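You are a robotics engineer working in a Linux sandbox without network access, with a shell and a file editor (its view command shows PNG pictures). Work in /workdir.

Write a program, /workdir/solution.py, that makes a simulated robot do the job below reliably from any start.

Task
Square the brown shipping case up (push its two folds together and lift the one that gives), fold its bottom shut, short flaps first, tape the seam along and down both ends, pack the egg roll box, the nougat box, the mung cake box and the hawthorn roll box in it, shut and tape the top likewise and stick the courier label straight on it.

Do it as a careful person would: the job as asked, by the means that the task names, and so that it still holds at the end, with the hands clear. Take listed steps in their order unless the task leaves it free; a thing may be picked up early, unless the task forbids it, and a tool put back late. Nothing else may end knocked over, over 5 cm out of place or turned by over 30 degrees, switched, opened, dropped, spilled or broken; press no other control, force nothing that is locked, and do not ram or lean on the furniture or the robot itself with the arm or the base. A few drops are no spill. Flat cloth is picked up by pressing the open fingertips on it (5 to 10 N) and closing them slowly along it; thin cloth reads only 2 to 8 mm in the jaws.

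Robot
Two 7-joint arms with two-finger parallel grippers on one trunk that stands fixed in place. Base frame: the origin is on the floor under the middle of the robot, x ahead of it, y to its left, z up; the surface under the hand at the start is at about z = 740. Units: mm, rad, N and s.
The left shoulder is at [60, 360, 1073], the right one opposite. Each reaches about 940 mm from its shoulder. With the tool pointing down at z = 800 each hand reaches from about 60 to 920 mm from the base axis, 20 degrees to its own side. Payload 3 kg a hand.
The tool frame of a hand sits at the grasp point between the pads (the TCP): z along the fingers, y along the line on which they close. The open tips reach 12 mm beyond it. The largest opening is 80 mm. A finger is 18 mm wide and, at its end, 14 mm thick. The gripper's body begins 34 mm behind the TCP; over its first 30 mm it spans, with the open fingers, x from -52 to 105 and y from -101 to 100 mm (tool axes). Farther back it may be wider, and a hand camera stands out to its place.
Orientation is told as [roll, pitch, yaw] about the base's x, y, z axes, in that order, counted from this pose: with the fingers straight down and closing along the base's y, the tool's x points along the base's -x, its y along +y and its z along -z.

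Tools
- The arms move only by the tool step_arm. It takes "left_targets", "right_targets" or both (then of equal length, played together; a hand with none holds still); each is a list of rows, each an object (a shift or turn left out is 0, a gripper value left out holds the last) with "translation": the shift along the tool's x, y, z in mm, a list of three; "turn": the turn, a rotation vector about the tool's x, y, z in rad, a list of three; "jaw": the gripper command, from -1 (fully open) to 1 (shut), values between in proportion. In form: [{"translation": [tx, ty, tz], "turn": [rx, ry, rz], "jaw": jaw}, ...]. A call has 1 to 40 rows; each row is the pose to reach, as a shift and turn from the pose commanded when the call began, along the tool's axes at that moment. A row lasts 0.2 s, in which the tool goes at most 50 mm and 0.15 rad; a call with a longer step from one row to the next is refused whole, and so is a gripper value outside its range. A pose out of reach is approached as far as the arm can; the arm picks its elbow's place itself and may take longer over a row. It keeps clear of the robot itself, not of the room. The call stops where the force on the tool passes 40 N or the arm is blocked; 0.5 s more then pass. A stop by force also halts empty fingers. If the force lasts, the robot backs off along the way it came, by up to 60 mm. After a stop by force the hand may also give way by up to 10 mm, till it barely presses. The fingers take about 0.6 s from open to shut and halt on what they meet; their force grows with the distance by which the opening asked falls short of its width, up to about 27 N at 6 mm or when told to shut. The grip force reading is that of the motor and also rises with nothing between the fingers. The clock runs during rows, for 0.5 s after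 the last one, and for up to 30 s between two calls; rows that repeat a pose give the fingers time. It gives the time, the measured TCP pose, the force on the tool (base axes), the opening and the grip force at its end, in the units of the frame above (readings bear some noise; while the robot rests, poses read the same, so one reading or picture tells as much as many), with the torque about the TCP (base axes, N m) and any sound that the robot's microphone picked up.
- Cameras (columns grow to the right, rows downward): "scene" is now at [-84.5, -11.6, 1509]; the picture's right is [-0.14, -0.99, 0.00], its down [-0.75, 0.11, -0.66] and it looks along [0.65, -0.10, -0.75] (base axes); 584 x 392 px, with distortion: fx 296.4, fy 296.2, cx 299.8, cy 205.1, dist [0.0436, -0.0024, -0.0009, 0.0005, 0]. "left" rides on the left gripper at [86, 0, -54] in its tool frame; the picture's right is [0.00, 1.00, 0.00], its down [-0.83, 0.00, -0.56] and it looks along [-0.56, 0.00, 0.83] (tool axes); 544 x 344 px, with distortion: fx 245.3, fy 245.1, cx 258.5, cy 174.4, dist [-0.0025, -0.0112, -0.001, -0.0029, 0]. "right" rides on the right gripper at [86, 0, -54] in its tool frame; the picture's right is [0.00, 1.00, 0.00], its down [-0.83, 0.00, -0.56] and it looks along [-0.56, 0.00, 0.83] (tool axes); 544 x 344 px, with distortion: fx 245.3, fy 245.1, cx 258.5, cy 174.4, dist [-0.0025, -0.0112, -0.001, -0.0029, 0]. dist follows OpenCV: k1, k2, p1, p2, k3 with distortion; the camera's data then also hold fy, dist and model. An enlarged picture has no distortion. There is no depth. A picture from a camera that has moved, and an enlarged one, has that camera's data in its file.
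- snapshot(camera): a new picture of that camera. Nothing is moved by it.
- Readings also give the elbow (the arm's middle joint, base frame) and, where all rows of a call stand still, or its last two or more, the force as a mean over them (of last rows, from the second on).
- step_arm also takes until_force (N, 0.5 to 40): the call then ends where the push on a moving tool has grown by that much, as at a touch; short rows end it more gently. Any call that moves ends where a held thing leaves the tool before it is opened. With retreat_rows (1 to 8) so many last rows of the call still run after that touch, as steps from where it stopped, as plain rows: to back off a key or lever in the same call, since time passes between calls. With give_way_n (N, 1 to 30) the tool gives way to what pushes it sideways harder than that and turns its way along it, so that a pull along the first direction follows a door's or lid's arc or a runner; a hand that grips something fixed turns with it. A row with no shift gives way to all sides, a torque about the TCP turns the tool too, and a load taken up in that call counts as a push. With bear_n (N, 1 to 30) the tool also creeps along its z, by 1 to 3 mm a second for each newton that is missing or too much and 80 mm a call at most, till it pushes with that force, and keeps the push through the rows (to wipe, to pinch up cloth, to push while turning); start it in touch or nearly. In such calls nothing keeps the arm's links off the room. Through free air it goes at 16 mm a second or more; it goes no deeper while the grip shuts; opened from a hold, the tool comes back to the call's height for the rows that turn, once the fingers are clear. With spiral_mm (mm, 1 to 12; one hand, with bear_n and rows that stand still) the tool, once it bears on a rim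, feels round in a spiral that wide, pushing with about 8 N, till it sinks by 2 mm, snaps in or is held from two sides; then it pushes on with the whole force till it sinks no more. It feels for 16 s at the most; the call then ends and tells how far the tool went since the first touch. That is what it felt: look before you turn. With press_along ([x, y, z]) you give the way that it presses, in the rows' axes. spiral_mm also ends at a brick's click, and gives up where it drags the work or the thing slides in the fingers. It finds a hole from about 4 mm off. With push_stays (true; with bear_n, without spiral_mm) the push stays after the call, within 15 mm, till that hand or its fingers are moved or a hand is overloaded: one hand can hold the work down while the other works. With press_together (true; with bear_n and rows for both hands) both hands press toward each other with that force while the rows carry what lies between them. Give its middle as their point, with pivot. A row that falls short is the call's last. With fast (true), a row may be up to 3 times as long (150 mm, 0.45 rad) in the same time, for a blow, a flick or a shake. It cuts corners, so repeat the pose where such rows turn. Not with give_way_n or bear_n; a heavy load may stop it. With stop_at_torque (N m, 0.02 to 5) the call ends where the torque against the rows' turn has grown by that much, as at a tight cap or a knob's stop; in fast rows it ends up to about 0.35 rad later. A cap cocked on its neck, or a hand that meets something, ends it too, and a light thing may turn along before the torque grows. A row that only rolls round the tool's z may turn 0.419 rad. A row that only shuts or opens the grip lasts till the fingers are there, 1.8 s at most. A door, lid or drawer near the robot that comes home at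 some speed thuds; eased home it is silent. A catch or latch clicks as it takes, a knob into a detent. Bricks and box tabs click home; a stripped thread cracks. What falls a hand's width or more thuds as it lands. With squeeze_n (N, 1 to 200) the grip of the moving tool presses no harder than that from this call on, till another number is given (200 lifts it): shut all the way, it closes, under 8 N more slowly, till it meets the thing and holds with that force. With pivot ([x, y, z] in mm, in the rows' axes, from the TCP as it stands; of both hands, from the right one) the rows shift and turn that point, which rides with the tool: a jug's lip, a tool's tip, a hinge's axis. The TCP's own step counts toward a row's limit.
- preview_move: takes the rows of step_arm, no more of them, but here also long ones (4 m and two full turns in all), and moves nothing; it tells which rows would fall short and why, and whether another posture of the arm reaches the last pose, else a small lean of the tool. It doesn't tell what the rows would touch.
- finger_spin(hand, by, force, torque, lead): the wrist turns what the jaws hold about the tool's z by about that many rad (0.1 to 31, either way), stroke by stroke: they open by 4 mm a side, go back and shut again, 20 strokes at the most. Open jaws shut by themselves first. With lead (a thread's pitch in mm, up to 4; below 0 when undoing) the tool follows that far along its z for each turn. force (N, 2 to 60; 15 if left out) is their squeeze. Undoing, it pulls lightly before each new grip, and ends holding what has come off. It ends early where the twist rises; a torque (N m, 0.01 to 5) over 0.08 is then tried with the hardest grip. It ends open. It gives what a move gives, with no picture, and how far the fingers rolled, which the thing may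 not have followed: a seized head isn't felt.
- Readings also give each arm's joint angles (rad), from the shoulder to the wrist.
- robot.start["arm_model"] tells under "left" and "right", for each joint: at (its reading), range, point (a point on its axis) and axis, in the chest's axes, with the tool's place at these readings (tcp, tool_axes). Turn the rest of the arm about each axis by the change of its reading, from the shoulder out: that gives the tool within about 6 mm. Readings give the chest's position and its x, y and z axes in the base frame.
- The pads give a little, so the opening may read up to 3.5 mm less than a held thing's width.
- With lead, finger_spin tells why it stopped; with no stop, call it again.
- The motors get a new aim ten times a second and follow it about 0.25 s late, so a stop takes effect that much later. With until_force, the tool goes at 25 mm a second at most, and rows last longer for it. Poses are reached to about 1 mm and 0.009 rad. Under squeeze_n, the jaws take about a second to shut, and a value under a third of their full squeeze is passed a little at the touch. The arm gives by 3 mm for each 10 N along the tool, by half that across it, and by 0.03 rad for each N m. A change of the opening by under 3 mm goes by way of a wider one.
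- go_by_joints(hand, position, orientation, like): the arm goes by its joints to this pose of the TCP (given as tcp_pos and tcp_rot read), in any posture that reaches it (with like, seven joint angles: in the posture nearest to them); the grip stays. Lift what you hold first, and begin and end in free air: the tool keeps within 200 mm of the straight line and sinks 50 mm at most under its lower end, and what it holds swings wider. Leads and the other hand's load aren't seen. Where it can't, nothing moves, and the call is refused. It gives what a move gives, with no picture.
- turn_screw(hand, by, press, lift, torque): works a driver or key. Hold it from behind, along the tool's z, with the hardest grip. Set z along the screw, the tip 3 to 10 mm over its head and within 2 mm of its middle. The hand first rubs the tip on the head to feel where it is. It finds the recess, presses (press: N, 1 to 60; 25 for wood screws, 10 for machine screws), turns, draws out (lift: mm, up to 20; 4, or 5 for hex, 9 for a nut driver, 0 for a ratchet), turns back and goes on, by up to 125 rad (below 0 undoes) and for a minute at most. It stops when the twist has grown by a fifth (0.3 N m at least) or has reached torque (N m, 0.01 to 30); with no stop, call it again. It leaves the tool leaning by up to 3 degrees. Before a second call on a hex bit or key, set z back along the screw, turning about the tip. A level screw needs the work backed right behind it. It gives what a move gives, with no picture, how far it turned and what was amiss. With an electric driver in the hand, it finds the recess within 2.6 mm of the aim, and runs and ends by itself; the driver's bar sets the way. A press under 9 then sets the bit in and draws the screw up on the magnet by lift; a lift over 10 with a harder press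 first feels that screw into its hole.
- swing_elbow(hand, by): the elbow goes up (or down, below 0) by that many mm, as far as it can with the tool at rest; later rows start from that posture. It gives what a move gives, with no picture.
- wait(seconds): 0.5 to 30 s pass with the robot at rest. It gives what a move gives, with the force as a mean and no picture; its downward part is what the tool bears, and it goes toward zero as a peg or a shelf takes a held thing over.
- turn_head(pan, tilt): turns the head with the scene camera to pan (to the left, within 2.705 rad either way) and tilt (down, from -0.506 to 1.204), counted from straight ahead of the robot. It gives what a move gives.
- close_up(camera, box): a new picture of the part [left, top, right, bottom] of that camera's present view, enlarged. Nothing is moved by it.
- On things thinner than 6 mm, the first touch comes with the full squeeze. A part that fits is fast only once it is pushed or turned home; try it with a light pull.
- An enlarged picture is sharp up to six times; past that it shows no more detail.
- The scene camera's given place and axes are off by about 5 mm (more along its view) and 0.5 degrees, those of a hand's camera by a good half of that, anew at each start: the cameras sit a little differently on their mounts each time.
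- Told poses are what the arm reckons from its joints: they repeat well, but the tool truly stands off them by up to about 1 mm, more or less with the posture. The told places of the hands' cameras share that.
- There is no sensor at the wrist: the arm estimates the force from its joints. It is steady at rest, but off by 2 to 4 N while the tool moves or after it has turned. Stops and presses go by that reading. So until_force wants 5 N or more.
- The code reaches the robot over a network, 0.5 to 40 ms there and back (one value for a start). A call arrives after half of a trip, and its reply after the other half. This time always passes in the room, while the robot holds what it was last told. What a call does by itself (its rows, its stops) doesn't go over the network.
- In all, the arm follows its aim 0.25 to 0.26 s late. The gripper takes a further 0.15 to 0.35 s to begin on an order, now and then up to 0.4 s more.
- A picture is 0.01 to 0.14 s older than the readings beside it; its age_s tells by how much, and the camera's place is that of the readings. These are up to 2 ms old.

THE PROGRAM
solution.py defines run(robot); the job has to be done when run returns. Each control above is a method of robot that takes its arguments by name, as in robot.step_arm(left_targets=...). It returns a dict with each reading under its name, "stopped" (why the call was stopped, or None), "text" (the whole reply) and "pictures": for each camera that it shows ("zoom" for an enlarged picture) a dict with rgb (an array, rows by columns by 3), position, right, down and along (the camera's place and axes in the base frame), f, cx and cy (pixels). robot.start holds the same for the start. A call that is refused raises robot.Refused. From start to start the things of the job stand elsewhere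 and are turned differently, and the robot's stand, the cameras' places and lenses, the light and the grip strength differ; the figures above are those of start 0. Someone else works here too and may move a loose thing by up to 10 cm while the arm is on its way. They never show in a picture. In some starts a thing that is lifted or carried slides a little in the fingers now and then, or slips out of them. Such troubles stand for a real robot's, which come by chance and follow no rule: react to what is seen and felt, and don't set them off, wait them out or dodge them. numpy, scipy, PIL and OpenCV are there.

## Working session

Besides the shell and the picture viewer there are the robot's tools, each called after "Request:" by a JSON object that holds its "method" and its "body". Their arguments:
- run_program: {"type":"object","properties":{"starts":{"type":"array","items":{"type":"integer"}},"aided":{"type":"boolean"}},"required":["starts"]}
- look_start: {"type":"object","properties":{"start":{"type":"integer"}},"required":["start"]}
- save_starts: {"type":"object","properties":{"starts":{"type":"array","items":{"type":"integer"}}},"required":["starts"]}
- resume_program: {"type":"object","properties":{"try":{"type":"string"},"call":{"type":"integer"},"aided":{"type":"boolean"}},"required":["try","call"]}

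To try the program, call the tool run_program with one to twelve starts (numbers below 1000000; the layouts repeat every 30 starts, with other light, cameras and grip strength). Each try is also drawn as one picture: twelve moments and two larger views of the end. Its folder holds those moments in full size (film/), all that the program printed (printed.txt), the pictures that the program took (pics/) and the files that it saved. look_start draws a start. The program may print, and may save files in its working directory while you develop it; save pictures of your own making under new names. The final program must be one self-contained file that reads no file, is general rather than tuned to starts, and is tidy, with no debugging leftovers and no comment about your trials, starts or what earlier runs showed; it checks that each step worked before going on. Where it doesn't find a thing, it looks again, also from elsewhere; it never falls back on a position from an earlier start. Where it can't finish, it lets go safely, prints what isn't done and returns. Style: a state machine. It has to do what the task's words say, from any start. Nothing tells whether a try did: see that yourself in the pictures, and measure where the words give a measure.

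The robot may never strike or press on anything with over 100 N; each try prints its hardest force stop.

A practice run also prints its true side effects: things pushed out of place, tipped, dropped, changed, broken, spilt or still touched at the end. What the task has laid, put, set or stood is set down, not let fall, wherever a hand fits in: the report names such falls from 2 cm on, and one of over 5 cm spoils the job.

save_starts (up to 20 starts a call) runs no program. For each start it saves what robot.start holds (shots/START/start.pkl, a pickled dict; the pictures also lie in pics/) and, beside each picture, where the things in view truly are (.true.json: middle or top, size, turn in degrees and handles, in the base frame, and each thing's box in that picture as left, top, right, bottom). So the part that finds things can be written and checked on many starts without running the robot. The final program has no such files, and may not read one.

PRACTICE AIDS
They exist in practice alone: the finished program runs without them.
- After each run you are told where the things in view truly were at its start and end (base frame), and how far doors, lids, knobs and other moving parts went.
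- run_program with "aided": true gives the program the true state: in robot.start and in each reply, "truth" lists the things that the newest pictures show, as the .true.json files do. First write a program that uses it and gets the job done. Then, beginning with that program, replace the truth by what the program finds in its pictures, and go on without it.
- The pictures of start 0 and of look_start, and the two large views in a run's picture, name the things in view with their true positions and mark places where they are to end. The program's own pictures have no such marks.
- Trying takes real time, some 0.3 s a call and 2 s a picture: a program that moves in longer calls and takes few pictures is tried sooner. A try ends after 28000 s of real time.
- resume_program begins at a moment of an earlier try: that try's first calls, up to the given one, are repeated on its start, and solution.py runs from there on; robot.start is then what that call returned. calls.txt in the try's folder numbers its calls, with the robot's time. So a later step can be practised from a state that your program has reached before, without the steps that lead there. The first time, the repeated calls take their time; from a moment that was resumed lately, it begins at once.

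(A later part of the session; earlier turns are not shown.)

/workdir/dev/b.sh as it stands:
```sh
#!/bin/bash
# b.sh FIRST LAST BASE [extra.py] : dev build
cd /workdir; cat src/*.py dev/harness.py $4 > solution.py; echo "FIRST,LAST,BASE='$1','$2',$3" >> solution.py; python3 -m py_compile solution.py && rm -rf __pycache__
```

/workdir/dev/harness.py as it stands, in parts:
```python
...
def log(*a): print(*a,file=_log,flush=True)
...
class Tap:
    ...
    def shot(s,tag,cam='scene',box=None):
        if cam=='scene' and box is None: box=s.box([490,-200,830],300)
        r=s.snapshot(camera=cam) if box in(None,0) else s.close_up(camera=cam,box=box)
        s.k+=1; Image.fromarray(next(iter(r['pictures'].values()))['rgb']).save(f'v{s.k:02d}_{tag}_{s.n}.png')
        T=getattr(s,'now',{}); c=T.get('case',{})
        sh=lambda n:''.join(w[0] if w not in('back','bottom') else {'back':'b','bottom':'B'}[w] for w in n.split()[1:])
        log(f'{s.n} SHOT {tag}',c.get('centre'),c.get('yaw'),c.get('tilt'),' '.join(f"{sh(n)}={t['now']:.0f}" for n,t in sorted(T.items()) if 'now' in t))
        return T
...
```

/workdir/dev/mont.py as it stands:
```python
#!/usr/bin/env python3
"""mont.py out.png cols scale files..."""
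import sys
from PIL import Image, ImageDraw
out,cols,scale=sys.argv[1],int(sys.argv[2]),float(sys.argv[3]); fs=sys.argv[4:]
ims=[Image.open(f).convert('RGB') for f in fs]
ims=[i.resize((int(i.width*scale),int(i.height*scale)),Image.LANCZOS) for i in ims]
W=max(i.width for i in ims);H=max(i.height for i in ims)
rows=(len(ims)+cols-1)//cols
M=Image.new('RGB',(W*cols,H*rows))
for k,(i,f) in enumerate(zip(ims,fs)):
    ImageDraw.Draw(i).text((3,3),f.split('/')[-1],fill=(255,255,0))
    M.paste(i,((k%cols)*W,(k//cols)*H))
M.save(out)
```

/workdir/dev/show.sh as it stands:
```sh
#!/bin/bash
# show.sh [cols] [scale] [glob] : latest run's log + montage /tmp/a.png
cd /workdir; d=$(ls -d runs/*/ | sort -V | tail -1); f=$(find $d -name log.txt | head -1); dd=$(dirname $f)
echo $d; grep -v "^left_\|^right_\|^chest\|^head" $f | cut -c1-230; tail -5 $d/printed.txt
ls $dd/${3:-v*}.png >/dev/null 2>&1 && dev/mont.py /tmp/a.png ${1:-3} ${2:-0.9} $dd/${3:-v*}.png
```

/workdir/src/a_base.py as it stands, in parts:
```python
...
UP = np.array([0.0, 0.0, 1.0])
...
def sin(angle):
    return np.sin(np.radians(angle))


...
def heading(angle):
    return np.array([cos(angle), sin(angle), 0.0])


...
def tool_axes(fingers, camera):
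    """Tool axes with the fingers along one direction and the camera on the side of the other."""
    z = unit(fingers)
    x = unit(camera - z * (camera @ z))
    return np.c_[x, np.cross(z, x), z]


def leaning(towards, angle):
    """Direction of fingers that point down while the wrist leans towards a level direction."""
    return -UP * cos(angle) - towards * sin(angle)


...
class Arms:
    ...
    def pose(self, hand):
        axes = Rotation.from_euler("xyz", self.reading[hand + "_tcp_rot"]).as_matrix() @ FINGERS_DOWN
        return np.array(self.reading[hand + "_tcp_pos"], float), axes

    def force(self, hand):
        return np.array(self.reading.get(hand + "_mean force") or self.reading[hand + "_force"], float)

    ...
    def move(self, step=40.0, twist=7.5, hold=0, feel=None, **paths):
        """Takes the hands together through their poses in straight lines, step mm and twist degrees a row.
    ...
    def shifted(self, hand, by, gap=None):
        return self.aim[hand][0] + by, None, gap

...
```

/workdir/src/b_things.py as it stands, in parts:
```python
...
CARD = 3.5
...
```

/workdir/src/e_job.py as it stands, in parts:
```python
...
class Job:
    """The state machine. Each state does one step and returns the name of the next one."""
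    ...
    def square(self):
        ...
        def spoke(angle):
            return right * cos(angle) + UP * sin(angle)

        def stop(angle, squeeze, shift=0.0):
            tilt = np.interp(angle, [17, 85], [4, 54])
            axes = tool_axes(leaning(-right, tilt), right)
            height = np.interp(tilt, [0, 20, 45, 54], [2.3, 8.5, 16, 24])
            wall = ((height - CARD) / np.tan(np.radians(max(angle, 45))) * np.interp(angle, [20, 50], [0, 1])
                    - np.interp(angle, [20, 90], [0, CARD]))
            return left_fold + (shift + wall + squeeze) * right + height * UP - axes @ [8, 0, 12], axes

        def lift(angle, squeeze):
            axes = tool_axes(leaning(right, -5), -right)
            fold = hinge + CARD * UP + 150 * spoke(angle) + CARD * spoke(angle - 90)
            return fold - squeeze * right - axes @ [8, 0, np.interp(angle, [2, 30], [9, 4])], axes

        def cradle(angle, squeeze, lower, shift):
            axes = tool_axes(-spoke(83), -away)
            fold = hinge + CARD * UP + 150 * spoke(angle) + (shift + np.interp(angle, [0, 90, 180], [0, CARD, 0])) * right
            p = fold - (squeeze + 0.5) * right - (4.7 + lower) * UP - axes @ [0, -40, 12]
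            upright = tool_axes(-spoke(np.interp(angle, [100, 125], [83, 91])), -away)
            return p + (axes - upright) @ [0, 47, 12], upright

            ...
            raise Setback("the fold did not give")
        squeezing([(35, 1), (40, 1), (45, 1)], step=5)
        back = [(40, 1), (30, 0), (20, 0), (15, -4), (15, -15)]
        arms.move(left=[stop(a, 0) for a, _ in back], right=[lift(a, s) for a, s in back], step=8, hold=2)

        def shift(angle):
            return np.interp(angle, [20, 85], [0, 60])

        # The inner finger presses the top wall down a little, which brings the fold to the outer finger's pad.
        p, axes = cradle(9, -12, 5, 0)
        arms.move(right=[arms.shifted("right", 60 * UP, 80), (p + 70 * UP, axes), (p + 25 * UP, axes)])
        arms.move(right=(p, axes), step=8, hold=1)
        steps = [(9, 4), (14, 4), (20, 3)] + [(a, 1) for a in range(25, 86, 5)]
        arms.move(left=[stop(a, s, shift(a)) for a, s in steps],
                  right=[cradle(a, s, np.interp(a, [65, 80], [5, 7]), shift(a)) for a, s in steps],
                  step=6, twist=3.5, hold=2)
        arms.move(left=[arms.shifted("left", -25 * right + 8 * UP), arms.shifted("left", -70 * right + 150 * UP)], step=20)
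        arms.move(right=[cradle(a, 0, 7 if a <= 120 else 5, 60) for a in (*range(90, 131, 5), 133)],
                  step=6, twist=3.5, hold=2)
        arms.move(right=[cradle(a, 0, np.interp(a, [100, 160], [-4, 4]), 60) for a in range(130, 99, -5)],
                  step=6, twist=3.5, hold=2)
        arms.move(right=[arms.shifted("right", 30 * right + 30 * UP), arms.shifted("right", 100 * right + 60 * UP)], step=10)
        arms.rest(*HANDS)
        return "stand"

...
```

View /tmp/a.png

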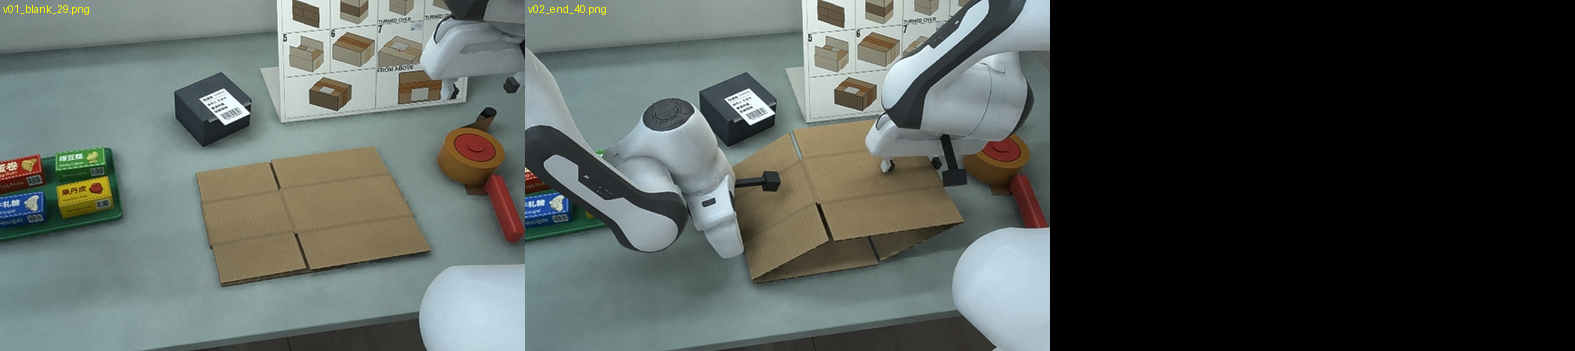

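```bash
cd /workdir && python3 - <<'E'
s=open('src/e_job.py').read()
s=s.replace("tilt = np.interp(angle, [17, 85], [4, 54])","tilt = np.interp(angle, [24, 85], [4, 55])")
s=s.replace("height = np.interp(tilt, [0, 20, 45, 54], [2.3, 8.5, 16, 24])","height = 18 * sin(tilt) + np.interp(angle, [12, 24, 40, 72, 85], [2.4, 3.4, 4.5, 5.5, 10.5])")
open('src/e_job.py','w').write(s)
E
dev/b.sh lay_out turn_over 27
cat > dev/l.sh <<'E'
#!/bin/bash
# compact log of the latest run
cd /workdir; dev/show.sh ${1:-3} ${2:-0.9} $3 | sed 's/ q\[[^]]*\]//g; s/\.[0-9]\?\([] ]\)/\1/g; s/\[ /[/g; s/stopped in row/row/; s/the force on the tool//' | cut -c1-150 | grep -v " rest \|^  *[~^]*$\|^    \|^  File.*\(_play\|in move\|in run\)"; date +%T
E
chmod +x dev/l.sh
```

```text
(no output)
```

Request:
{"method": "resume_program", "body": {"try": "045_start0", "call": 27, "aided": true}}

```text
start 0: the program ran to its end; ended at 80 s after 14 calls; force stops 1, the hardest at 40 N; side effects: none; picture: runs/049_start0/film.png
truly, at the start (base frame, mm): brown shipping case middle [445.0, -214.0, 742.0], turned -74.0 degrees; egg roll box middle [613.0, 237.0, 767.0], turned -82.0 degrees; brown shipping case inside top [402.0, -226.0, 818.0], turned -74.0 degrees; nougat box middle [530.0, 229.0, 763.0], turned -87.0 degrees; mung cake box middle [624.0, 119.0, 765.0], turned -88.0 degrees; hawthorn roll box middle [541.0, 111.0, 766.0], turned -83.0 degrees; courier label middle [695.0, -169.0, 815.0], turned -65.0 degrees; brown shipping case back wall middle [485.0, -358.0, 751.0], turned to 178.0 degrees (shut 90.0, open 0.0); brown shipping case back top flap middle [571.0, -334.0, 751.0], turned to 0.0 degrees (shut 90.0, open 0.0); brown shipping case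 back bottom flap middle [399.0, -382.0, 751.0], turned to 0.0 degrees (shut 90.0, open 0.0); green order tray middle [577.0, 174.0, 746.0], turned -175.0 degrees; brown shipping case front top flap middle [530.0, -190.0, 742.0], turned to 0.0 degrees (shut 90.0, open 0.0); brown shipping case left wall middle [435.0, -180.0, 748.0], turned to 2.0 degrees (shut 90.0, open 0.0); brown shipping case front bottom flap middle [359.0, -237.0, 742.0], turned to 0.0 degrees (shut 90.0, open 0.0); brown shipping case left top flap middle [517.0, -157.0, 748.0], turned to 0.0 degrees (shut 90.0, open 0.0); brown shipping case left bottom flap middle [354.0, -202.0, 748.0], turned to 0.0 degrees (shut 90.0, open 0.0)
truly, at the end (base frame, mm): brown shipping case middle [474.0, -252.0, 742.0], turned -87.0 degrees; egg roll box middle [613.0, 237.0, 767.0], turned -82.0 degrees; brown shipping case inside top [429.0, -254.0, 818.0], turned -87.0 degrees; nougat box middle [530.0, 229.0, 763.0], turned -87.0 degrees; mung cake box middle [624.0, 119.0, 765.0], turned -88.0 degrees; hawthorn roll box middle [541.0, 111.0, 766.0], turned -83.0 degrees; courier label middle [695.0, -169.0, 815.0], turned -65.0 degrees; brown shipping case back wall middle [480.0, -384.0, 816.0], turned to 152.0 degrees (shut 90.0, open 0.0); brown shipping case left wall middle [472.0, -207.0, 781.0], turned to 28.0 degrees (shut 90.0, open 0.0); brown shipping case back top flap middle [568.0, -380.0, 816.0], turned to 0.0 degrees (shut 90.0, open 0.0); brown shipping case back bottom flap middle [391.0, -388.0, 816.0], turned to 0.0 degrees (shut 90.0, open 0.0); brown shipping case left bottom flap middle [387.0, -211.0, 781.0], turned to 0.1 degrees (shut 90.0, open 0.0); brown shipping case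 left top flap middle [556.0, -203.0, 781.0], turned to 0.1 degrees (shut 90.0, open 0.0); brown shipping case right bottom flap middle [397.0, -433.0, 777.0], turned to -0.0 degrees (shut 90.0, open 0.0); brown shipping case front bottom flap middle [385.0, -256.0, 742.0], turned to 0.0 degrees (shut 90.0, open 0.0); brown shipping case front top flap middle [562.0, -248.0, 742.0], turned to 0.0 degrees (shut 90.0, open 0.0)
truly, parts that move: brown shipping case back wall turns from 90 (shut) to 0 (open) degrees: 178 at the start, 93.2 to 178 on the way, 152 at the end; brown shipping case back top flap turns from 90 (shut) to 0 (open) degrees: 0 at the start, 0 to 0 on the way, 0 at the end; brown shipping case back bottom flap turns from 90 (shut) to 0 (open) degrees: 0 at the start, 0 to 0 on the way, 0 at the end; brown shipping case front top flap turns from 90 (shut) to 0 (open) degrees: 0 at the start, 0 to 0 on the way, 0 at the end; brown shipping case left wall turns from 90 (shut) to 0 (open) degrees: 2 at the start, 2 to 86.8 on the way, 28 at the end; brown shipping case front bottom flap turns from 90 (shut) to 0 (open) degrees: 0 at the start, 0 to 0.1 on the way, 0 at the end; brown shipping case left top flap turns from 90 (shut) to 0 (open) degrees: 0 at the start, 0 to 0.1 on the way, 0.1 at the end; brown shipping case left bottom flap turns from 90 (shut) to 0 (open) degrees: 0 at the start, 0 to 0.1 on the way, 0.1 at the end
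```

```bash
cd /workdir && dev/l.sh
```

```text
runs/049_start0/
== lay_out from call 27
29 SHOT blank [468.0, -207.0, 742] -88 0 bBf=0 btf=0 bw=178 fBf=0 ftf=0 lBf=0 rBf=-0
== square from call 29
30 square L[445 96 990] F[2 4 -2] g40 R[457 -482 990] F[0 2 -4] g40 
31 square L[463 -76 815 ] F[2 1 -3] g40 R[477 -482 814] F[3 5 -6] g40 
32 square L[463 -76 754] F[3 1 -2] g40 R[477 -482 754] F[3 3 -4] g40 
33 square L[465 -86 754] F[2 24 4] g40 R[476 -470 778] F[4 -18 -2] g40 
34 square L[463 -84 755] F[2 9 -3] g40 R[476 -456 820] F[4 -3 -2] g40 
35 square L[463 -84 757] F[4 13 -4] g40 R[476 -433 854] F[2 -9 3] g40 
36 square L[463 -86 755] F[4 0 -2] g40 R[477 -483 785] F[3 4 -4] g40 
37 square R[475 -436 798] F[0 0 -2] g80 
38 square R[475 -437 773] F[0 0 -1] g80 
39 square L[466 -135 759] F[1 12 -11] g40 R[477 -353 907] F[-0 -7 22] g80 
40 square L[464 -98 811] F[2 -0 -2] g40  STOP row 6 (right hand):  passed its limit at 40 N (the readings are from
Traceback (most recent call last):
  File "solution.py", line 487, in square
<run_path>.Setback: a move was cut short (row 6 (right hand):  passed its limit at 40 N (the readings are from after the stop); the commanded pose is 

41 SHOT end [474.0, -252.0, 742] -87 0 bBf=0 btf=0 bw=152 fBf=0 ftf=0 lBf=0 ltf=0 lw=28 rBf=-0
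09:25:52
```

```bash
cd /workdir && cat > dev/x2.py <<'E'
def trial(self):
    arms=self.arms; right=heading(-88)
    arms.aim['right']=(arms.aim['right'][0]+[0,0,-0],arms.aim['right'][1])
    self.tap.shot('a')
    for d in [-3*right,-3*right,-6*right,-12*right,-10*right+20*UP,-10*right+20*UP,-10*right+20*UP]:
        arms.move(left=arms.shifted('left',d),step=5,hold=3); log(arms.force('right'),arms.pose('right')[0]); self.tap.shot('b')
Job.trial=trial
E
dev/b.sh trial x 39 dev/x2.py
```

```text
(no output)
```

Request:
{"method": "resume_program", "body": {"try": "049_start0", "call": 39, "aided": true}}

```text
start 0: the program ran to its end; ended at 83 s after 8 calls; force stops 1, the hardest at 40 N; side effects: order right is still touched; order back is still touched; order left is still touched; picture: runs/050_start0/film.png
truly, at the start (base frame, mm): brown shipping case middle [445.0, -214.0, 742.0], turned -74.0 degrees; egg roll box middle [613.0, 237.0, 767.0], turned -82.0 degrees; brown shipping case inside top [402.0, -226.0, 818.0], turned -74.0 degrees; nougat box middle [530.0, 229.0, 763.0], turned -87.0 degrees; mung cake box middle [624.0, 119.0, 765.0], turned -88.0 degrees; hawthorn roll box middle [541.0, 111.0, 766.0], turned -83.0 degrees; courier label middle [695.0, -169.0, 815.0], turned -65.0 degrees; brown shipping case back wall middle [485.0, -358.0, 751.0], turned to 178.0 degrees (shut 90.0, open 0.0); brown shipping case back top flap middle [571.0, -334.0, 751.0], turned to 0.0 degrees (shut 90.0, open 0.0); brown shipping case back bottom flap middle [399.0, -382.0, 751.0], turned to 0.0 degrees (shut 90.0, open 0.0); green order tray middle [577.0, 174.0, 746.0], turned -175.0 degrees; brown shipping case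 front top flap middle [530.0, -190.0, 742.0], turned to 0.0 degrees (shut 90.0, open 0.0); brown shipping case left wall middle [435.0, -180.0, 748.0], turned to 2.0 degrees (shut 90.0, open 0.0); brown shipping case front bottom flap middle [359.0, -237.0, 742.0], turned to 0.0 degrees (shut 90.0, open 0.0); brown shipping case left top flap middle [517.0, -157.0, 748.0], turned to 0.0 degrees (shut 90.0, open 0.0); brown shipping case left bottom flap middle [354.0, -202.0, 748.0], turned to 0.0 degrees (shut 90.0, open 0.0)
truly, at the end (base frame, mm): brown shipping case middle [473.0, -255.0, 742.0], turned -88.0 degrees; egg roll box middle [613.0, 237.0, 767.0], turned -82.0 degrees; nougat box middle [530.0, 229.0, 763.0], turned -87.0 degrees; mung cake box middle [624.0, 119.0, 765.0], turned -88.0 degrees; hawthorn roll box middle [541.0, 111.0, 766.0], turned -83.0 degrees; courier label middle [695.0, -169.0, 815.0], turned -65.0 degrees; brown shipping case left wall middle [469.0, -155.0, 818.0], turned to 80.6 degrees (shut 90.0, open 0.0); brown shipping case back wall middle [474.0, -279.0, 894.0], turned to 99.4 degrees (shut 90.0, open 0.0); brown shipping case right wall middle [477.0, -379.0, 818.0], turned to 80.6 degrees (shut 90.0, open 0.0); brown shipping case left bottom flap middle [384.0, -158.0, 818.0], turned to 0.0 degrees (shut 90.0, open 0.0); brown shipping case left top flap middle [554.0, -152.0, 818.0], turned to 0.0 degrees (shut 90.0, open 0.0); brown shipping case back bottom flap middle [385.0, -282.0, 894.0], turned to 0.0 degrees (shut 90.0, open 0.0); brown shipping case back top flap middle [562.0, -276.0, 894.0], turned to 0.0 degrees (shut 90.0, open 0.0); brown shipping case right bottom flap middle [392.0, -382.0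, 818.0], turned to -0.0 degrees (shut 90.0, open 0.0); brown shipping case right top flap middle [562.0, -376.0, 818.0], turned to -0.0 degrees (shut 90.0, open 0.0); brown shipping case front bottom flap middle [384.0, -258.0, 742.0], turned to 0.1 degrees (shut 90.0, open 0.0)
truly, parts that move: brown shipping case back wall turns from 90 (shut) to 0 (open) degrees: 178 at the start, 92.7 to 178 on the way, 99.4 at the end; brown shipping case back top flap turns from 90 (shut) to 0 (open) degrees: 0 at the start, 0 to 0 on the way, 0 at the end; brown shipping case back bottom flap turns from 90 (shut) to 0 (open) degrees: 0 at the start, 0 to 0 on the way, 0 at the end; brown shipping case front top flap turns from 90 (shut) to 0 (open) degrees: 0 at the start, 0 to 0 on the way, 0 at the end; brown shipping case left wall turns from 90 (shut) to 0 (open) degrees: 2 at the start, 2 to 87.3 on the way, 80.6 at the end; brown shipping case front bottom flap turns from 90 (shut) to 0 (open) degrees: 0 at the start, 0 to 0.1 on the way, 0.1 at the end; brown shipping case left top flap turns from 90 (shut) to 0 (open) degrees: 0 at the start, 0 to 0 on the way, 0 at the end; brown shipping case left bottom flap turns from 90 (shut) to 0 (open) degrees: 0 at the start, 0 to 0 on the way, 0 at the end
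```

```bash
cd /workdir && dev/l.sh 3 0.8
```

```text
runs/050_start0/
== trial from call 39
41 SHOT a [473.0, -259.0, 750] -88 4 bBf=0 btf=0 bw=93 fBf=0 lBf=0 ltf=0 lw=87 rBf=-0 rw=87
42 trial L[465 -135 759] F[4 3 -12] g40 
[-1 -6 23] [477 -354   907]
43 SHOT b [473.0, -260.0, 750] -87 4 bBf=0 btf=0 bw=93 fBf=0 lBf=0 ltf=0 lw=87 rBf=-0 rw=87
44 trial L[465 -134 762] F[3 1 -13] g40 
[-1 -6 23] [477 -354   907]
45 SHOT b [473.0, -259.0, 751] -87 5 bBf=0 btf=0 bw=93 fBf=0 lBf=0 ltf=0 lw=87 rBf=-0 rw=87
46 trial L[465 -130 767] F[1 2 -1] g40  STOP row 4 (right hand):  passed its limit at 40 N (the readings are from
Traceback (most recent call last):
  File "solution.py", line 786, in trial
<run_path>.Setback: a move was cut short (row 4 (right hand):  passed its limit at 40 N (the readings are from after the stop); the commanded pose is 

47 SHOT end [473.0, -255.0, 742] -88 0 bBf=0 btf=0 bw=99 fBf=0 lBf=0 ltf=0 lw=81 rBf=-0 rw=81
09:28:48
```

View /tmp/a.png

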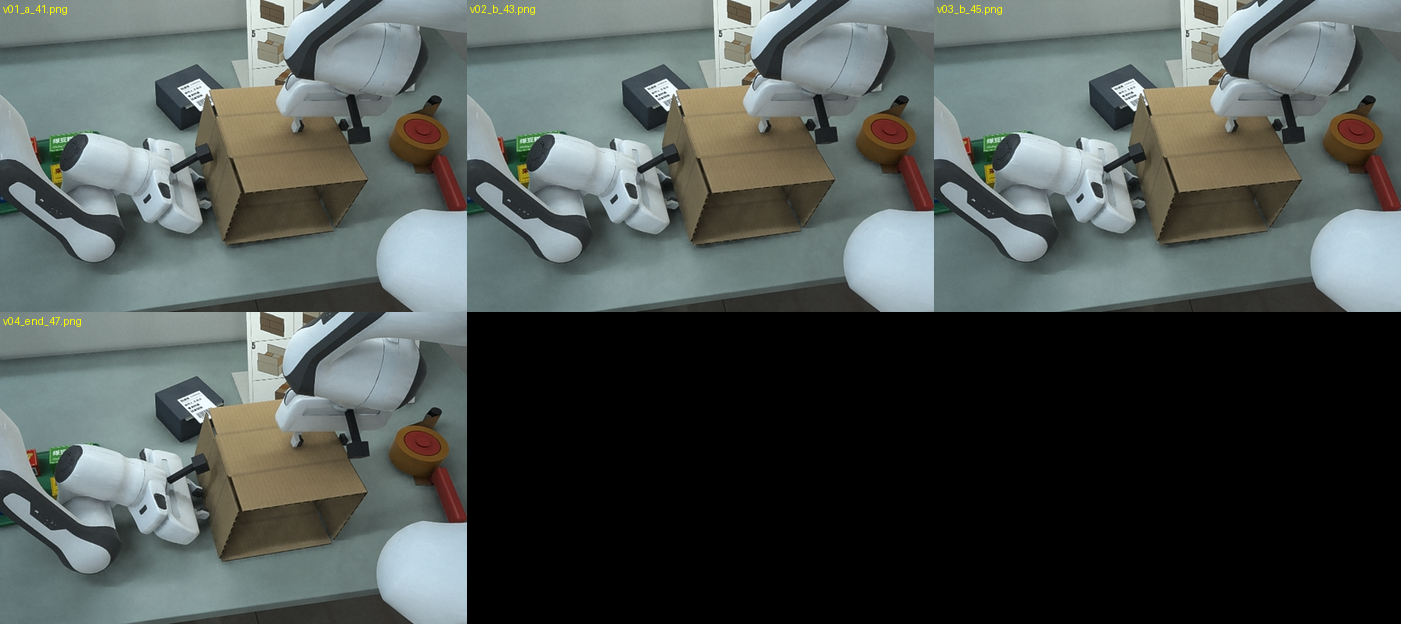

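```bash
cd /workdir; python3 - <<'E'
s=open('src/e_job.py').read()
a=s.index('        def stop(angle, squeeze, shift=0.0):'); b=s.index('        def lift(angle')
s=s[:a]+'''        def stop(angle, squeeze):
            tilt = np.interp(angle, [24, 45], [4, 21])
            axes = tool_axes(leaning(-right, tilt), right)
            height = 18 * sin(tilt) + np.interp(angle, [12, 24, 45], [2.4, 3.4, 4.0])
            return left_fold + (squeeze + np.interp(angle, [20, 45], [0, 3])) * right + height * UP - axes @ [8, 0, 12], axes

        def brace(angle, press, shift):
            axes = tool_axes(leaning(-right, np.interp(angle, [20, 85], [6, 55])), right)
            wall = left_fold + CARD * UP + 22 * spoke(angle) + (CARD - press) * spoke(angle + 90)
            return wall + shift * right - axes @ [8, 0, 12], axes

'''+s[b:]
a=s.index('        # The inner finger presses'); b=s.index('        arms.move(left=[arms.shifted("left", -25 * right')
s=s[:a]+'''        # The inner finger presses the top wall down a little, which brings the fold to the outer finger's pad.
        p, axes = cradle(9, -12, 5, 0)
        arms.move(right=[arms.shifted("right", 60 * UP, 80), (p + 70 * UP, axes), (p + 25 * UP, axes)],
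                  left=[arms.shifted("left", 25 * UP - 4 * right), brace(9, -20, 0), brace(9, -10, 0)])
        arms.move(right=(p, axes), left=brace(9, 2.5, 0), step=6, hold=1)
        steps = [(9, 3), (14, 4), (20, 3)] + [(a, 1) for a in range(25, 91, 5)]
        arms.move(left=[brace(a, 3, shift(a) + np.interp(a, [9, 20, 60], [0, 2, 0])) for a, s in steps],
                  right=[cradle(a, s, np.interp(a, [65, 85], [5, 7]), shift(a)) for a, s in steps],
                  step=6, twist=3.5, hold=2)
        self.tap.shot('t90')
'''+s[b:]
s=s.replace('''arms.move(left=[arms.shifted("left", -25 * right + 8 * UP), arms.shifted("left", -70 * right + 150 * UP)], step=20)''','''arms.move(left=[arms.shifted("left", -d * right + z * UP) for d, z in ((4, 0), (8, 0), (14, 0), (30, 8), (70, 150))], step=20)
        self.tap.shot('off')''')
s=s.replace("for a in (*range(90, 131, 5), 133)]","for a in (*range(95, 131, 5), 133)]")
s=s.replace("np.interp(angle, [20, 85], [6, 55])","np.interp(angle, [20, 90], [6, 58])")
open('src/e_job.py','w').write(s)
E
dev/b.sh lay_out turn_over 27
```

```text
(no output)
```

Request:
{"method": "resume_program", "body": {"try": "045_start0", "call": 27, "aided": true}}

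```text
start 0: the program ran to its end; ended at 175 s after 43 calls; force stops 0; side effects: none; picture: runs/051_start0/film.png
truly, at the start (base frame, mm): brown shipping case middle [445.0, -214.0, 742.0], turned -74.0 degrees; egg roll box middle [613.0, 237.0, 767.0], turned -82.0 degrees; brown shipping case inside top [402.0, -226.0, 818.0], turned -74.0 degrees; nougat box middle [530.0, 229.0, 763.0], turned -87.0 degrees; mung cake box middle [624.0, 119.0, 765.0], turned -88.0 degrees; hawthorn roll box middle [541.0, 111.0, 766.0], turned -83.0 degrees; courier label middle [695.0, -169.0, 815.0], turned -65.0 degrees; brown shipping case back wall middle [485.0, -358.0, 751.0], turned to 178.0 degrees (shut 90.0, open 0.0); brown shipping case back top flap middle [571.0, -334.0, 751.0], turned to 0.0 degrees (shut 90.0, open 0.0); brown shipping case back bottom flap middle [399.0, -382.0, 751.0], turned to 0.0 degrees (shut 90.0, open 0.0); green order tray middle [577.0, 174.0, 746.0], turned -175.0 degrees; brown shipping case front top flap middle [530.0, -190.0, 742.0], turned to 0.0 degrees (shut 90.0, open 0.0); brown shipping case left wall middle [435.0, -180.0, 748.0], turned to 2.0 degrees (shut 90.0, open 0.0); brown shipping case front bottom flap middle [359.0, -237.0, 742.0], turned to 0.0 degrees (shut 90.0, open 0.0); brown shipping case left top flap middle [517.0, -157.0, 748.0], turned to 0.0 degrees (shut 90.0, open 0.0); brown shipping case left bottom flap middle [354.0, -202.0, 748.0], turned to 0.0 degrees (shut 90.0, open 0.0)
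truly, at the end (base frame, mm): brown shipping case middle [416.0, -115.0, 866.0], turned -121.0 degrees; egg roll box middle [613.0, 237.0, 767.0], turned -82.0 degrees; brown shipping case inside top [483.0, -154.0, 911.0], turned -121.0 degrees; nougat box middle [530.0, 229.0, 763.0], turned -87.0 degrees; mung cake box middle [624.0, 119.0, 765.0], turned -88.0 degrees; hawthorn roll box middle [541.0, 111.0, 766.0], turned -83.0 degrees; courier label middle [695.0, -169.0, 815.0], turned -65.0 degrees; brown shipping case left bottom flap middle [521.0, -87.0, 933.0], turned to 59.4 degrees (shut 90.0, open 0.0); brown shipping case back bottom flap middle [563.0, -206.0, 950.0], turned to -30.5 degrees (shut 90.0, open 0.0); brown shipping case front bottom flap middle [400.0, -105.0, 950.0], turned to -29.8 degrees (shut 90.0, open 0.0); brown shipping case right bottom flap middle [443.0, -224.0, 931.0], turned to 61.5 degrees (shut 90.0, open 0.0); brown shipping case left wall middle [539.0, -60.0, 866.0], turned to 88.4 degrees (shut 90.0, open 0.0); brown shipping case back wall middle [547.0, -197.0, 866.0], turned to 91.6 degrees (shut 90.0, open 0.0); brown shipping case right wall middle [425.0, -252.0, 866.0], turned to 88.4 degrees (shut 90.0, open 0.0); brown shipping case left top flap middle [539.0, -60.0, 782.0], turned to 0.0 degrees (shut 90.0, open 0.0); brown shipping case front top flap middle [417.0, -115.0, 778.0], turned to 0.9 degrees (shut 90.0, open 0.0)
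truly, parts that move: brown shipping case back wall turns from 90 (shut) to 0 (open) degrees: 178 at the start, 45.8 to 178 on the way, 91.6 at the end; brown shipping case back top flap turns from 90 (shut) to 0 (open) degrees: 0 at the start, 0 to 1.1 on the way, 1 at the end; brown shipping case back bottom flap turns from 90 (shut) to 0 (open) degrees: 0 at the start, -63.7 to 0 on the way, -30.5 at the end; brown shipping case front top flap turns from 90 (shut) to 0 (open) degrees: 0 at the start, -0.2 to 0.9 on the way, 0.9 at the end; brown shipping case left wall turns from 90 (shut) to 0 (open) degrees: 2 at the start, 2 to 134.2 on the way, 88.4 at the end; brown shipping case front bottom flap turns from 90 (shut) to 0 (open) degrees: 0 at the start, -62.5 to 0.1 on the way, -29.8 at the end; brown shipping case left top flap turns from 90 (shut) to 0 (open) degrees: 0 at the start, 0 to 0 on the way, 0 at the end; brown shipping case left bottom flap turns from 90 (shut) to 0 (open) degrees: 0 at the start, 0 to 115.2 on the way, 59.4 at the end
```

```bash
cd /workdir && dev/l.sh 3 0.8
```

```text
runs/051_start0/
== lay_out from call 27
29 SHOT blank [468.0, -207.0, 742] -88 0 bBf=0 btf=0 bw=178 fBf=0 ftf=0 lBf=0 rBf=-0
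== square from call 29
30 square L[446 96 990] F[2 4 -1] g40 R[457 -481 990] F[1 2 -5] g40 
31 square L[463 -76 814] F[3 1 -3] g40 R[477 -482 814] F[3 4 -6] g40 
32 square L[462 -76 754] F[3 1 -2] g40 R[476 -482 754] F[3 3 -4] g40 
33 square L[465 -86 754] F[1 24 4] g40 R[476 -470 778] F[5 -17 -3] g40 
34 square L[463 -84 755 ] F[2 9 -3] g40 R[476 -456 820] F[4 -4 -2] g40 
35 square L[464 -84 757] F[3 11 -4] g40 R[476 -433 854] F[1 -9 3] g40 
36 square L[463 -86 754] F[4 -0 -2] g40 R[477 -483 786] F[3 4 -4] g40 
37 square L[464 -105 771 ] F[2 2 -2] g40 R[475 -436 798] F[-0 0 -2] g80 
38 square L[464 -107 761] F[3 5 4] g40 R[475 -436 774 ] F[0 0 -1] g80 
39 square L[466 -133 767] F[3 16 7] g40 R[475 -342 908] F[2 -8 22] g80 
40 square L[466 -133 767] F[3 16 7] g40 R[475 -342 908] F[1 -8 21] g80 
41 SHOT t90 [472.0, -260.0, 742] -88 0 bBf=0 btf=0 bw=94 ftf=0 lBf=0 ltf=0 lw=86 rBf=-0 rw=86
42 square L[463 -70 914] F[1 1 -2] g40 
43 SHOT off [472.0, -260.0, 742] -88 0 bBf=0 btf=0 bw=94 ftf=0 lBf=0 ltf=0 lw=86 rBf=-0 rw=86
44 square R[470 -234 867] F[1 0 1] g80 
45 square R[473 -313 912 ] F[1 2 11] g79 
46 square R[475 -414 967] F[0 0 -3] g80 
== stand from call 50
51 SHOT tube [472.0, -271.0, 742] -88 0 bBf=0 btf=0 bw=102 fBf=0 lBf=0 rBf=-0 rw=78
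52 stand L[442 -139 856] F[-0 2 3] g30 R[452 -437 856] F[2 4 -2] g30 
53 stand L[443 -158 857] F[-4 20 9] g29 R[451 -416 858 ] F[2 -12 -0] g30 
54 stand L[578 -67 935 ] F[8 11 0] g30 R[450 -289 935 ] F[-4 -2 -4] g30 
55 stand L[578 -67 891] F[8 8 1] g30 R[450 -288 892] F[-4 -3 1] g30 
56 stand L[590 -45 891] F[2 -0 2] g30 R[436 -312 891] F[1 7 -3] g30 
57 leave_ends L[605 -19 991] F[2 0 1] g30 R[538 -395 951] F[-0 8 -4] g30 
== shut_bottom from call 60
61 SHOT open [414.0, -119.0, 866] -121 90 bBf=0 btf=0 bw=90 fBf=0 rBf=-0 rtf=-0 rw=90
case [479 -159  740 ] -121.0
62 spread_long_flaps L[426 -127 1052] F[0 0 0] g40 R[531 -189 1052] F[-3 -6 1] g40 
63 spread_long_flaps L[379 -97 957] F[5 -0 5] g40 R[579 -218 955] F[-7 -3 6] g40 
64 spread_long_flaps L[401 -111 1069] F[1 1 2] g40 R[556 -205 1068] F[-2 -6 1] g40 
65 fold_flaps L[559 -25 1034] F[3 1 0] g20 R[399 -293 1034] F[-2 -5 3] g20 
66 fold_flaps L[539 -58 896] F[2 -0 4] g80 R[420 -258 896] F[-2 -6 7] g80 
67 fold_flaps L[542 -51 1022] F[-0 -1 -1] g65 R[415 -266 1022] F[-2 -7 2] g65 
68 fold_flaps R[625 -189 1037] F[-3 -6 2] g40 
69 fold_flaps L[477 -102 1030] F[2 2 -1] g80  REACH left hand out of reach, approached as far as the arm can: row 3 (row 3: the arm would meet the oth
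Traceback (most recent call last):
  File "solution.py", line 583, in shut_bottom
  File "solution.py", line 606, in fold_flaps
  File "solution.py", line 169, in travel
<run_path>.Setback: a move was cut short (out of reach)

70 SHOT end [416.0, -115.0, 866] -121 90 bBf=-30 bw=92 fBf=-30 ftf=1 lBf=59 ltf=0 lw=88 rBf=62 rw=88
09:32:38
```

```bash
cd /workdir && grep "^6[2-9]" runs/051_start0/log.txt | cut -c1-330; cat dev/close_v1.py dev/e17.py; grep -n "L \[" runs/028_start0/log.txt | cut -c1-200 | head -20
```

```text
62 spread_long_flaps L[ 426.9 -127.2 1052.7] F[0. 0. 0.] g40 q[ 0.3 0.1 0.6 2. -0.2 0.8 0.5] R[ 531.1 -189.6 1052.4] F[-3. -6. 1.] g40 q[ 1.9 -0.5 -1.4 2.1 -0.3 1.2 -2. ] 
63 spread_long_flaps L[379.2 -97.5 957.4] F[ 5. -0. 5.] g40 q[ 0.4 0.1 0.6 2.3 -0.3 0.6 0.7] R[ 579.8 -218.5 955.4] F[-7. -3. 6.] g40 q[ 2.2 -0.6 -1.8 2.1 -0.5 1.1 -2. ] 
64 spread_long_flaps L[ 401.7 -111.9 1069.1] F[1. 1. 2.] g40 q[ 0.3 0. 0.6 2.1 -0.1 0.8 0.5] R[ 556.6 -205. 1068.9] F[-2. -6. 1.] g40 q[ 1.9 -0.5 -1.5 2. -0.3 1.3 -2. ] 
65 fold_flaps L[ 559.3 -25.1 1034.9] F[3. 1. 0.] g20 q[ 0.2 0.3 0.5 1.8 -0.2 1.1 0.2] R[ 399. -293. 1034.8] F[-2. -5. 3.] g20 q[ 1.1 -0.9 -0.8 2.7 -0.7 1.2 -1.8] 
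66 fold_flaps L[539.8 -58.6 896.6] F[ 2. -0. 4.] g80 q[0.2 0.5 0.5 1.9 0. 0.7 0.1] R[ 420. -258.6 896.7] F[-2. -6. 7.] g80 q[ 1.3 -0.6 -1.4 2.9 -0.9 0.4 -1.8] 
67 fold_flaps L[ 542.9 -51.5 1022.7] F[-0. -1. -1.] g65 q[0.1 0.3 0.6 1.8 0. 1. 0.1] R[ 415.1 -266. 1022.4] F[-2. -7. 2.] g65 q[ 1.1 -0.9 -0.9 2.8 -0.7 1. -1.8] 
68 fold_flaps R[ 625.8 -189.3 1037.6] F[-3. -6. 2.] g40 q[ 2.2 -0.5 -1.8 1.9 -0.6 1.2 -1.9] 
69 fold_flaps L[ 477.1 -102. 1030.8] F[ 2. 2. -1.] g80 q[ 0.3 0.3 0.6 1.9 -0.1 1. 0.4]  REACH left hand out of reach, approached as far as the arm can: row 3 (row 3: the arm would meet the other arm; short by 18.0 mm and 0.035 rad)
def run(robot):
    g=Rig(robot); V=[470,-200,880]
    a=azv(-120); b=np.cross(Z,a); H=np.array([459,-164.5,917.])
    S={'left':-1,'right':1}
    g.move(**{h:[(g.p[h]+s*a*10,None),(g.p[h]+s*a*70,None)] for h,s in S.items()},step=15)
    def flare(s,ang,press=0,up=0):
        out=s*b; R=frame(lean(out,8),out)
        return touch(H+out*77,out,ang,58,R,[[8,0,12],[-8,0,12]],press,-1)+up*Z+(out*np.interp(-ang,[0,8],[-2,0])),R,40
    g.travel(**{h:[(g.p[h]+s*a*30+150*Z,None),flare(s,0,-4,60),flare(s,0,-4)] for h,s in S.items()}); g.zoom('ready',V,300); g.joints()
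    for t in(-6,-12,-20,-30,-45,-65):
        g.move(**{h:[flare(s,t)] for h,s in S.items()},step=6,hold=3); g.zoom(f'out{t}',V,300)
    g.move(**{h:[flare(s,t) for t in(-45,-25,-10)]+[flare(s,-10,0,70)] for h,s in S.items()},step=15); T=g.zoom('rest',V,300)
    r0=T['case back bottom flap']['now']
    def short(s,ang,press=0,up=0,r=50):
        R=frame(lean(s*a,16),s*b); k=np.sign(R[:,1]@(-s*a))
        return touch(H+s*a*112-4*Z,s*a,ang,r,R,[[0,k*54,12],[0,k*40,12]],press)+up*Z,R,80
    g.travel(**{h:[short(s,0,-15,70),short(s,0,-10)] for h,s in S.items()})
    g.move(**{h:[short(s,t) for t in range(0,121,15)] for h,s in S.items()},step=12,hold=2); g.zoom('in120',V,300); g.joints()
    g.move(**{h:[short(s,t) for t in range(105,44,-15)]+[short(s,45,0,90)] for h,s in S.items()},step=15); g.zoom('back',V,300)
    def long(s,ang,press=0,up=0,gap=40):
        out=s*b; h=H+out*77; R=frame(lean(out,np.interp(ang,[0,50],[3,28])),out); r=np.interp(ang,[30,80],[63,52])
        if ang<0: return h+75*fdir(out,ang)+out*(1.75-press)-R@[-9,0,0]+up*Z,R,gap
        return touch(h,out,ang,r,R,[[-8,0,12],[8,0,12]],press)+up*Z,R,gap
    RH=frame(lean(-b,12),-b)
    hold=lambda z,gap=80:(H-38*b+(z-4+1.75)*Z-RH@[8,0,12],RH,gap)
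    g.travel(right=[(g.p['right']+100*b,None),long(1,r0,-15,60)]); g.travel(left=[hold(110)])
    g.move(left=[hold(50)],right=[long(1,r0,-10)]); g.zoom('over',V,300); g.joints()
    g.move(left=[hold(40),hold(30,72),hold(18,66),hold(-4,62)],step=5,hold=2); g.zoom('held',V,300)
    for L in((r0,-10,0,10,20),(30,45),(60,75,88)):
        g.move(right=[long(1,t) for t in L],step=8,hold=2); g.zoom(f'R{L[-1]}',V,300)
    g.move(left=[(g.p['left']-RH[:,2]*110,None),long(-1,r0,-15,60),long(-1,r0,-10)],step=25); g.zoom('left',V,300); g.joints()
    g.move(left=[long(-1,t) for t in (r0,-10,0,15,30,45,60,75,88)],step=8,hold=2); g.zoom('L90',V,300); g.joints()
    g.move(**{h:[long(s,t) for t in (95,100)] for h,s in S.items()},step=4,hold=2); g.zoom('100',V,300)
    g.move(**{h:[long(s,t) for t in range(90,29,-15)]+[long(s,30,0,80)] for h,s in S.items()},step=15); g.zoom('rel',V,300)
def run(robot):
    g=Rig(robot); V=[470,-200,850]
    a=azv(-121.2); b=np.cross(Z,a); H=np.array([471.5,-167,843.7])
    S={'left':-1,'right':1}
    g.go('right',[560,-450,1050],R0,like=[-.1,0,0,2.2,0,1,0]); g.joints()
    def short(s,ang,press=0,up=0):
        R=frame(lean(s*a,np.interp(ang,[0,60],[0,16])),s*b); k=np.sign(R[:,1]@(-s*a)); gap=np.interp(ang,[0,60],[20,80]); y=gap/2
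        prof=[[0,k*(y+13),12],[0,k*y,12],[0,k*(y+13),12],[0,k*(y+14),0],[0,k*(y+25),-34],[0,k*101,-34]]
        return against(H+s*a*112-4*Z,s*a,ang,np.interp(ang,[-20,0],[56,50]),R,prof,press)+up*Z,R,gap
    g.travel(**{h:[short(s,-25,-12,100),short(s,-25,-8)] for h,s in S.items()}); g.joints(); g.zoom('pre',V,300)
    g.move(**{h:[short(s,t) for t in(-20,-10,0,15,30)] for h,s in S.items()},step=8,hold=2); g.zoom('in30',V,300)
    g.move(**{h:[short(s,t) for t in(45,60,75,90,100,108)] for h,s in S.items()},step=10,hold=2); g.zoom('in108',V,300); g.joints()
    g.move(**{h:[short(s,t) for t in (90,75,60,45)]+[short(s,45,0,90)] for h,s in S.items()},step=15); g.zoom('back',V,300)
    r0=-45
    def long(s,ang,press=0,up=0,gap=40):
        out=s*b; R=frame(lean(out,np.interp(ang,[0,50],[0,28])),out); r=np.interp(ang,[30,80],[63,52])
        return against(H+out*77,out,ang,r,R,[[-8,0,12],[8,0,12],[-8,0,12],[-9,0,10],[-9,0,-34],[-22,0,-34]],press)+up*Z,R,gap
    RH=frame(lean(-b,12),-b)
    hold=lambda z,gap=80:(H-38*b+(z-4+1.75)*Z-RH@[8,0,12],RH,gap)
    g.travel(right=[(g.p['right']+130*b,None),long(1,r0,-15,70)]); g.travel(left=[hold(110)])
    g.move(left=[hold(55)],right=[long(1,r0,-10)]); g.zoom('over',V,300); g.joints()
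    g.move(left=[hold(40),hold(30,72),hold(18,66),hold(-4,62)],step=5,hold=2); g.zoom('held',V,300)
    for L in((r0,-30,-20,-10,0,10,20),(30,45,60,75,88)):
        g.move(right=[long(1,t) for t in L],step=8,hold=2); g.zoom(f'R{L[-1]}',V,300)
    g.move(left=[(g.p['left']-RH[:,2]*110,None),long(-1,r0,-15,70),long(-1,r0,-10)],step=25); g.joints()
    g.move(left=[long(-1,t) for t in (r0,-30,-20,-10,0,15,30,45,60,75,88)],step=8,hold=2); g.zoom('L90',V,300); g.joints()
    g.move(**{h:[long(s,t) for t in range(90,29,-15)]+[long(s,30,0,80)] for h,s in S.items()},step=15); g.zoom('rel',V,300)
3:#5 ready L [ 422.2 -121.3 1046.6] F[0.6 1.7 0.4] g40.0 R [ 500.8 -210.1 1046.2] F[ 0.5 -4.7  2. ] g40.5
7:#7 out-6 L [ 401.4 -125.3 1006.1] F[2.1 0.7 1.3] g40.0 R [ 526.8 -204.  1005.2] F[-0.6 -5.6  5.2] g41.6
10:#9 out-12 L [ 397.  -123.5 1004.6] F[2.1 0.1 2.2] g39.9 R [ 533.1 -205.9 1005.1] F[-1.4 -7.9  7.8] g39.2
13:#11 out-20 L [ 390.8 -120.1 1002.5] F[0.3 0.7 0.7] g40.0 R [ 537.9 -207.8 1005. ] F[-1.7 -7.7  7.6] g39.3
15:#13 out-30 L [ 373.3 -116.3  982.1] F[0.3 0.9 2.9] g39.8 R [ 549.1 -214.1  988.9] F[ 7.4 -8.1 26.9] g40.2
17:#15 out-45 L [ 362.6 -110.1  973.2] F[-0.1  0.7  1.1] g40.0 R [ 555.8 -219.8  973.1] F[ 3.4 -5.3 10.7] g40.0
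19:#17 out-65 L [ 352.  -104.3  956.7] F[1.1 1.  1. ] g40.0 R [ 565.4 -225.7  955.9] F[ 0.6 -5.   7.8] g39.8
21:#19 rest L [ 391.1 -125.7 1058.3] F[2.3 1.1 0. ] g40.0 R [ 527.5 -204.7 1056.7] F[-2.4 -6.4  2.3] g39.6
23:#22 in120 L [517.4 -63.7 898.3] F[2.4 0.6 7.1] g79.9 R [ 399.3 -267.5  896.6] F[-0.6 -6.7  7.3] g79.9
26:#24 back L [ 525.1  -50.  1036.4] F[ 3.9  1.  -1.8] g79.9 R [ 392.4 -280.7 1036.6] F[-0.8 -6.6  1.1] g79.7
28:#28 over L [ 430.1 -149.   979.1] F[1.2 0.7 0.5] g79.9 R [ 579.2 -234.8  979.2] F[-0.3 -5.7  7. ] g39.8
31:#30 held L [ 430.5 -149.5  925.8] F[ 0.9 -0.5  3.9] g62.2 R [ 578.7 -234.6  978. ] F[-1.2 -8.1  2.4] g39.6
33:#32 R20 L [ 429.9 -149.2  925.1] F[-0.4  2.   2.5] g62.3 R [ 516.9 -198.4  985.6] F[-0.2 -6.9  3.6] g39.6
35:#34 R45 L [ 429.9 -149.2  925.3] F[-0.5  1.9  2.1] g62.4 R [ 500.8 -189.3  968.5] F[-0.2 -8.9  8.6] g39.5
37:#36 R88 L [ 430.4 -149.5  925.4] F[ 2.4 -0.6  2.8] g62.4 R [ 490.5 -182.8  935.8] F[-3.1 -5.3  9.4] g39.5
39:#38 left L [337.5 -95.7 979.7] F[ 2.   0.5 -0.3] g40.5 R [ 490.9 -183.1  935.8] F[-2.1 -4.9  9.6] g39.5
42:#40 L90 L [ 426.4 -147.2  939.4] F[ 2.1 -1.4 10.3] g40.5 R [ 489.9 -183.1  935.2] F[-4.2 -5.7  7. ] g39.5
45:#42 100 L [ 427.3 -147.9  933.8] F[ 0.7  2.5 13.9] g40.5 R [ 490.4 -183.2  933.1] F[-5.6 -8.2 25.7] g39.5
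47:#44 rel L [ 408.6 -135.7 1062.3] F[ 0.9  0.1 -0.5] g40.5 R [ 508.9 -194.  1060.4] F[-0.5 -6.3  2.3] g39.6
```

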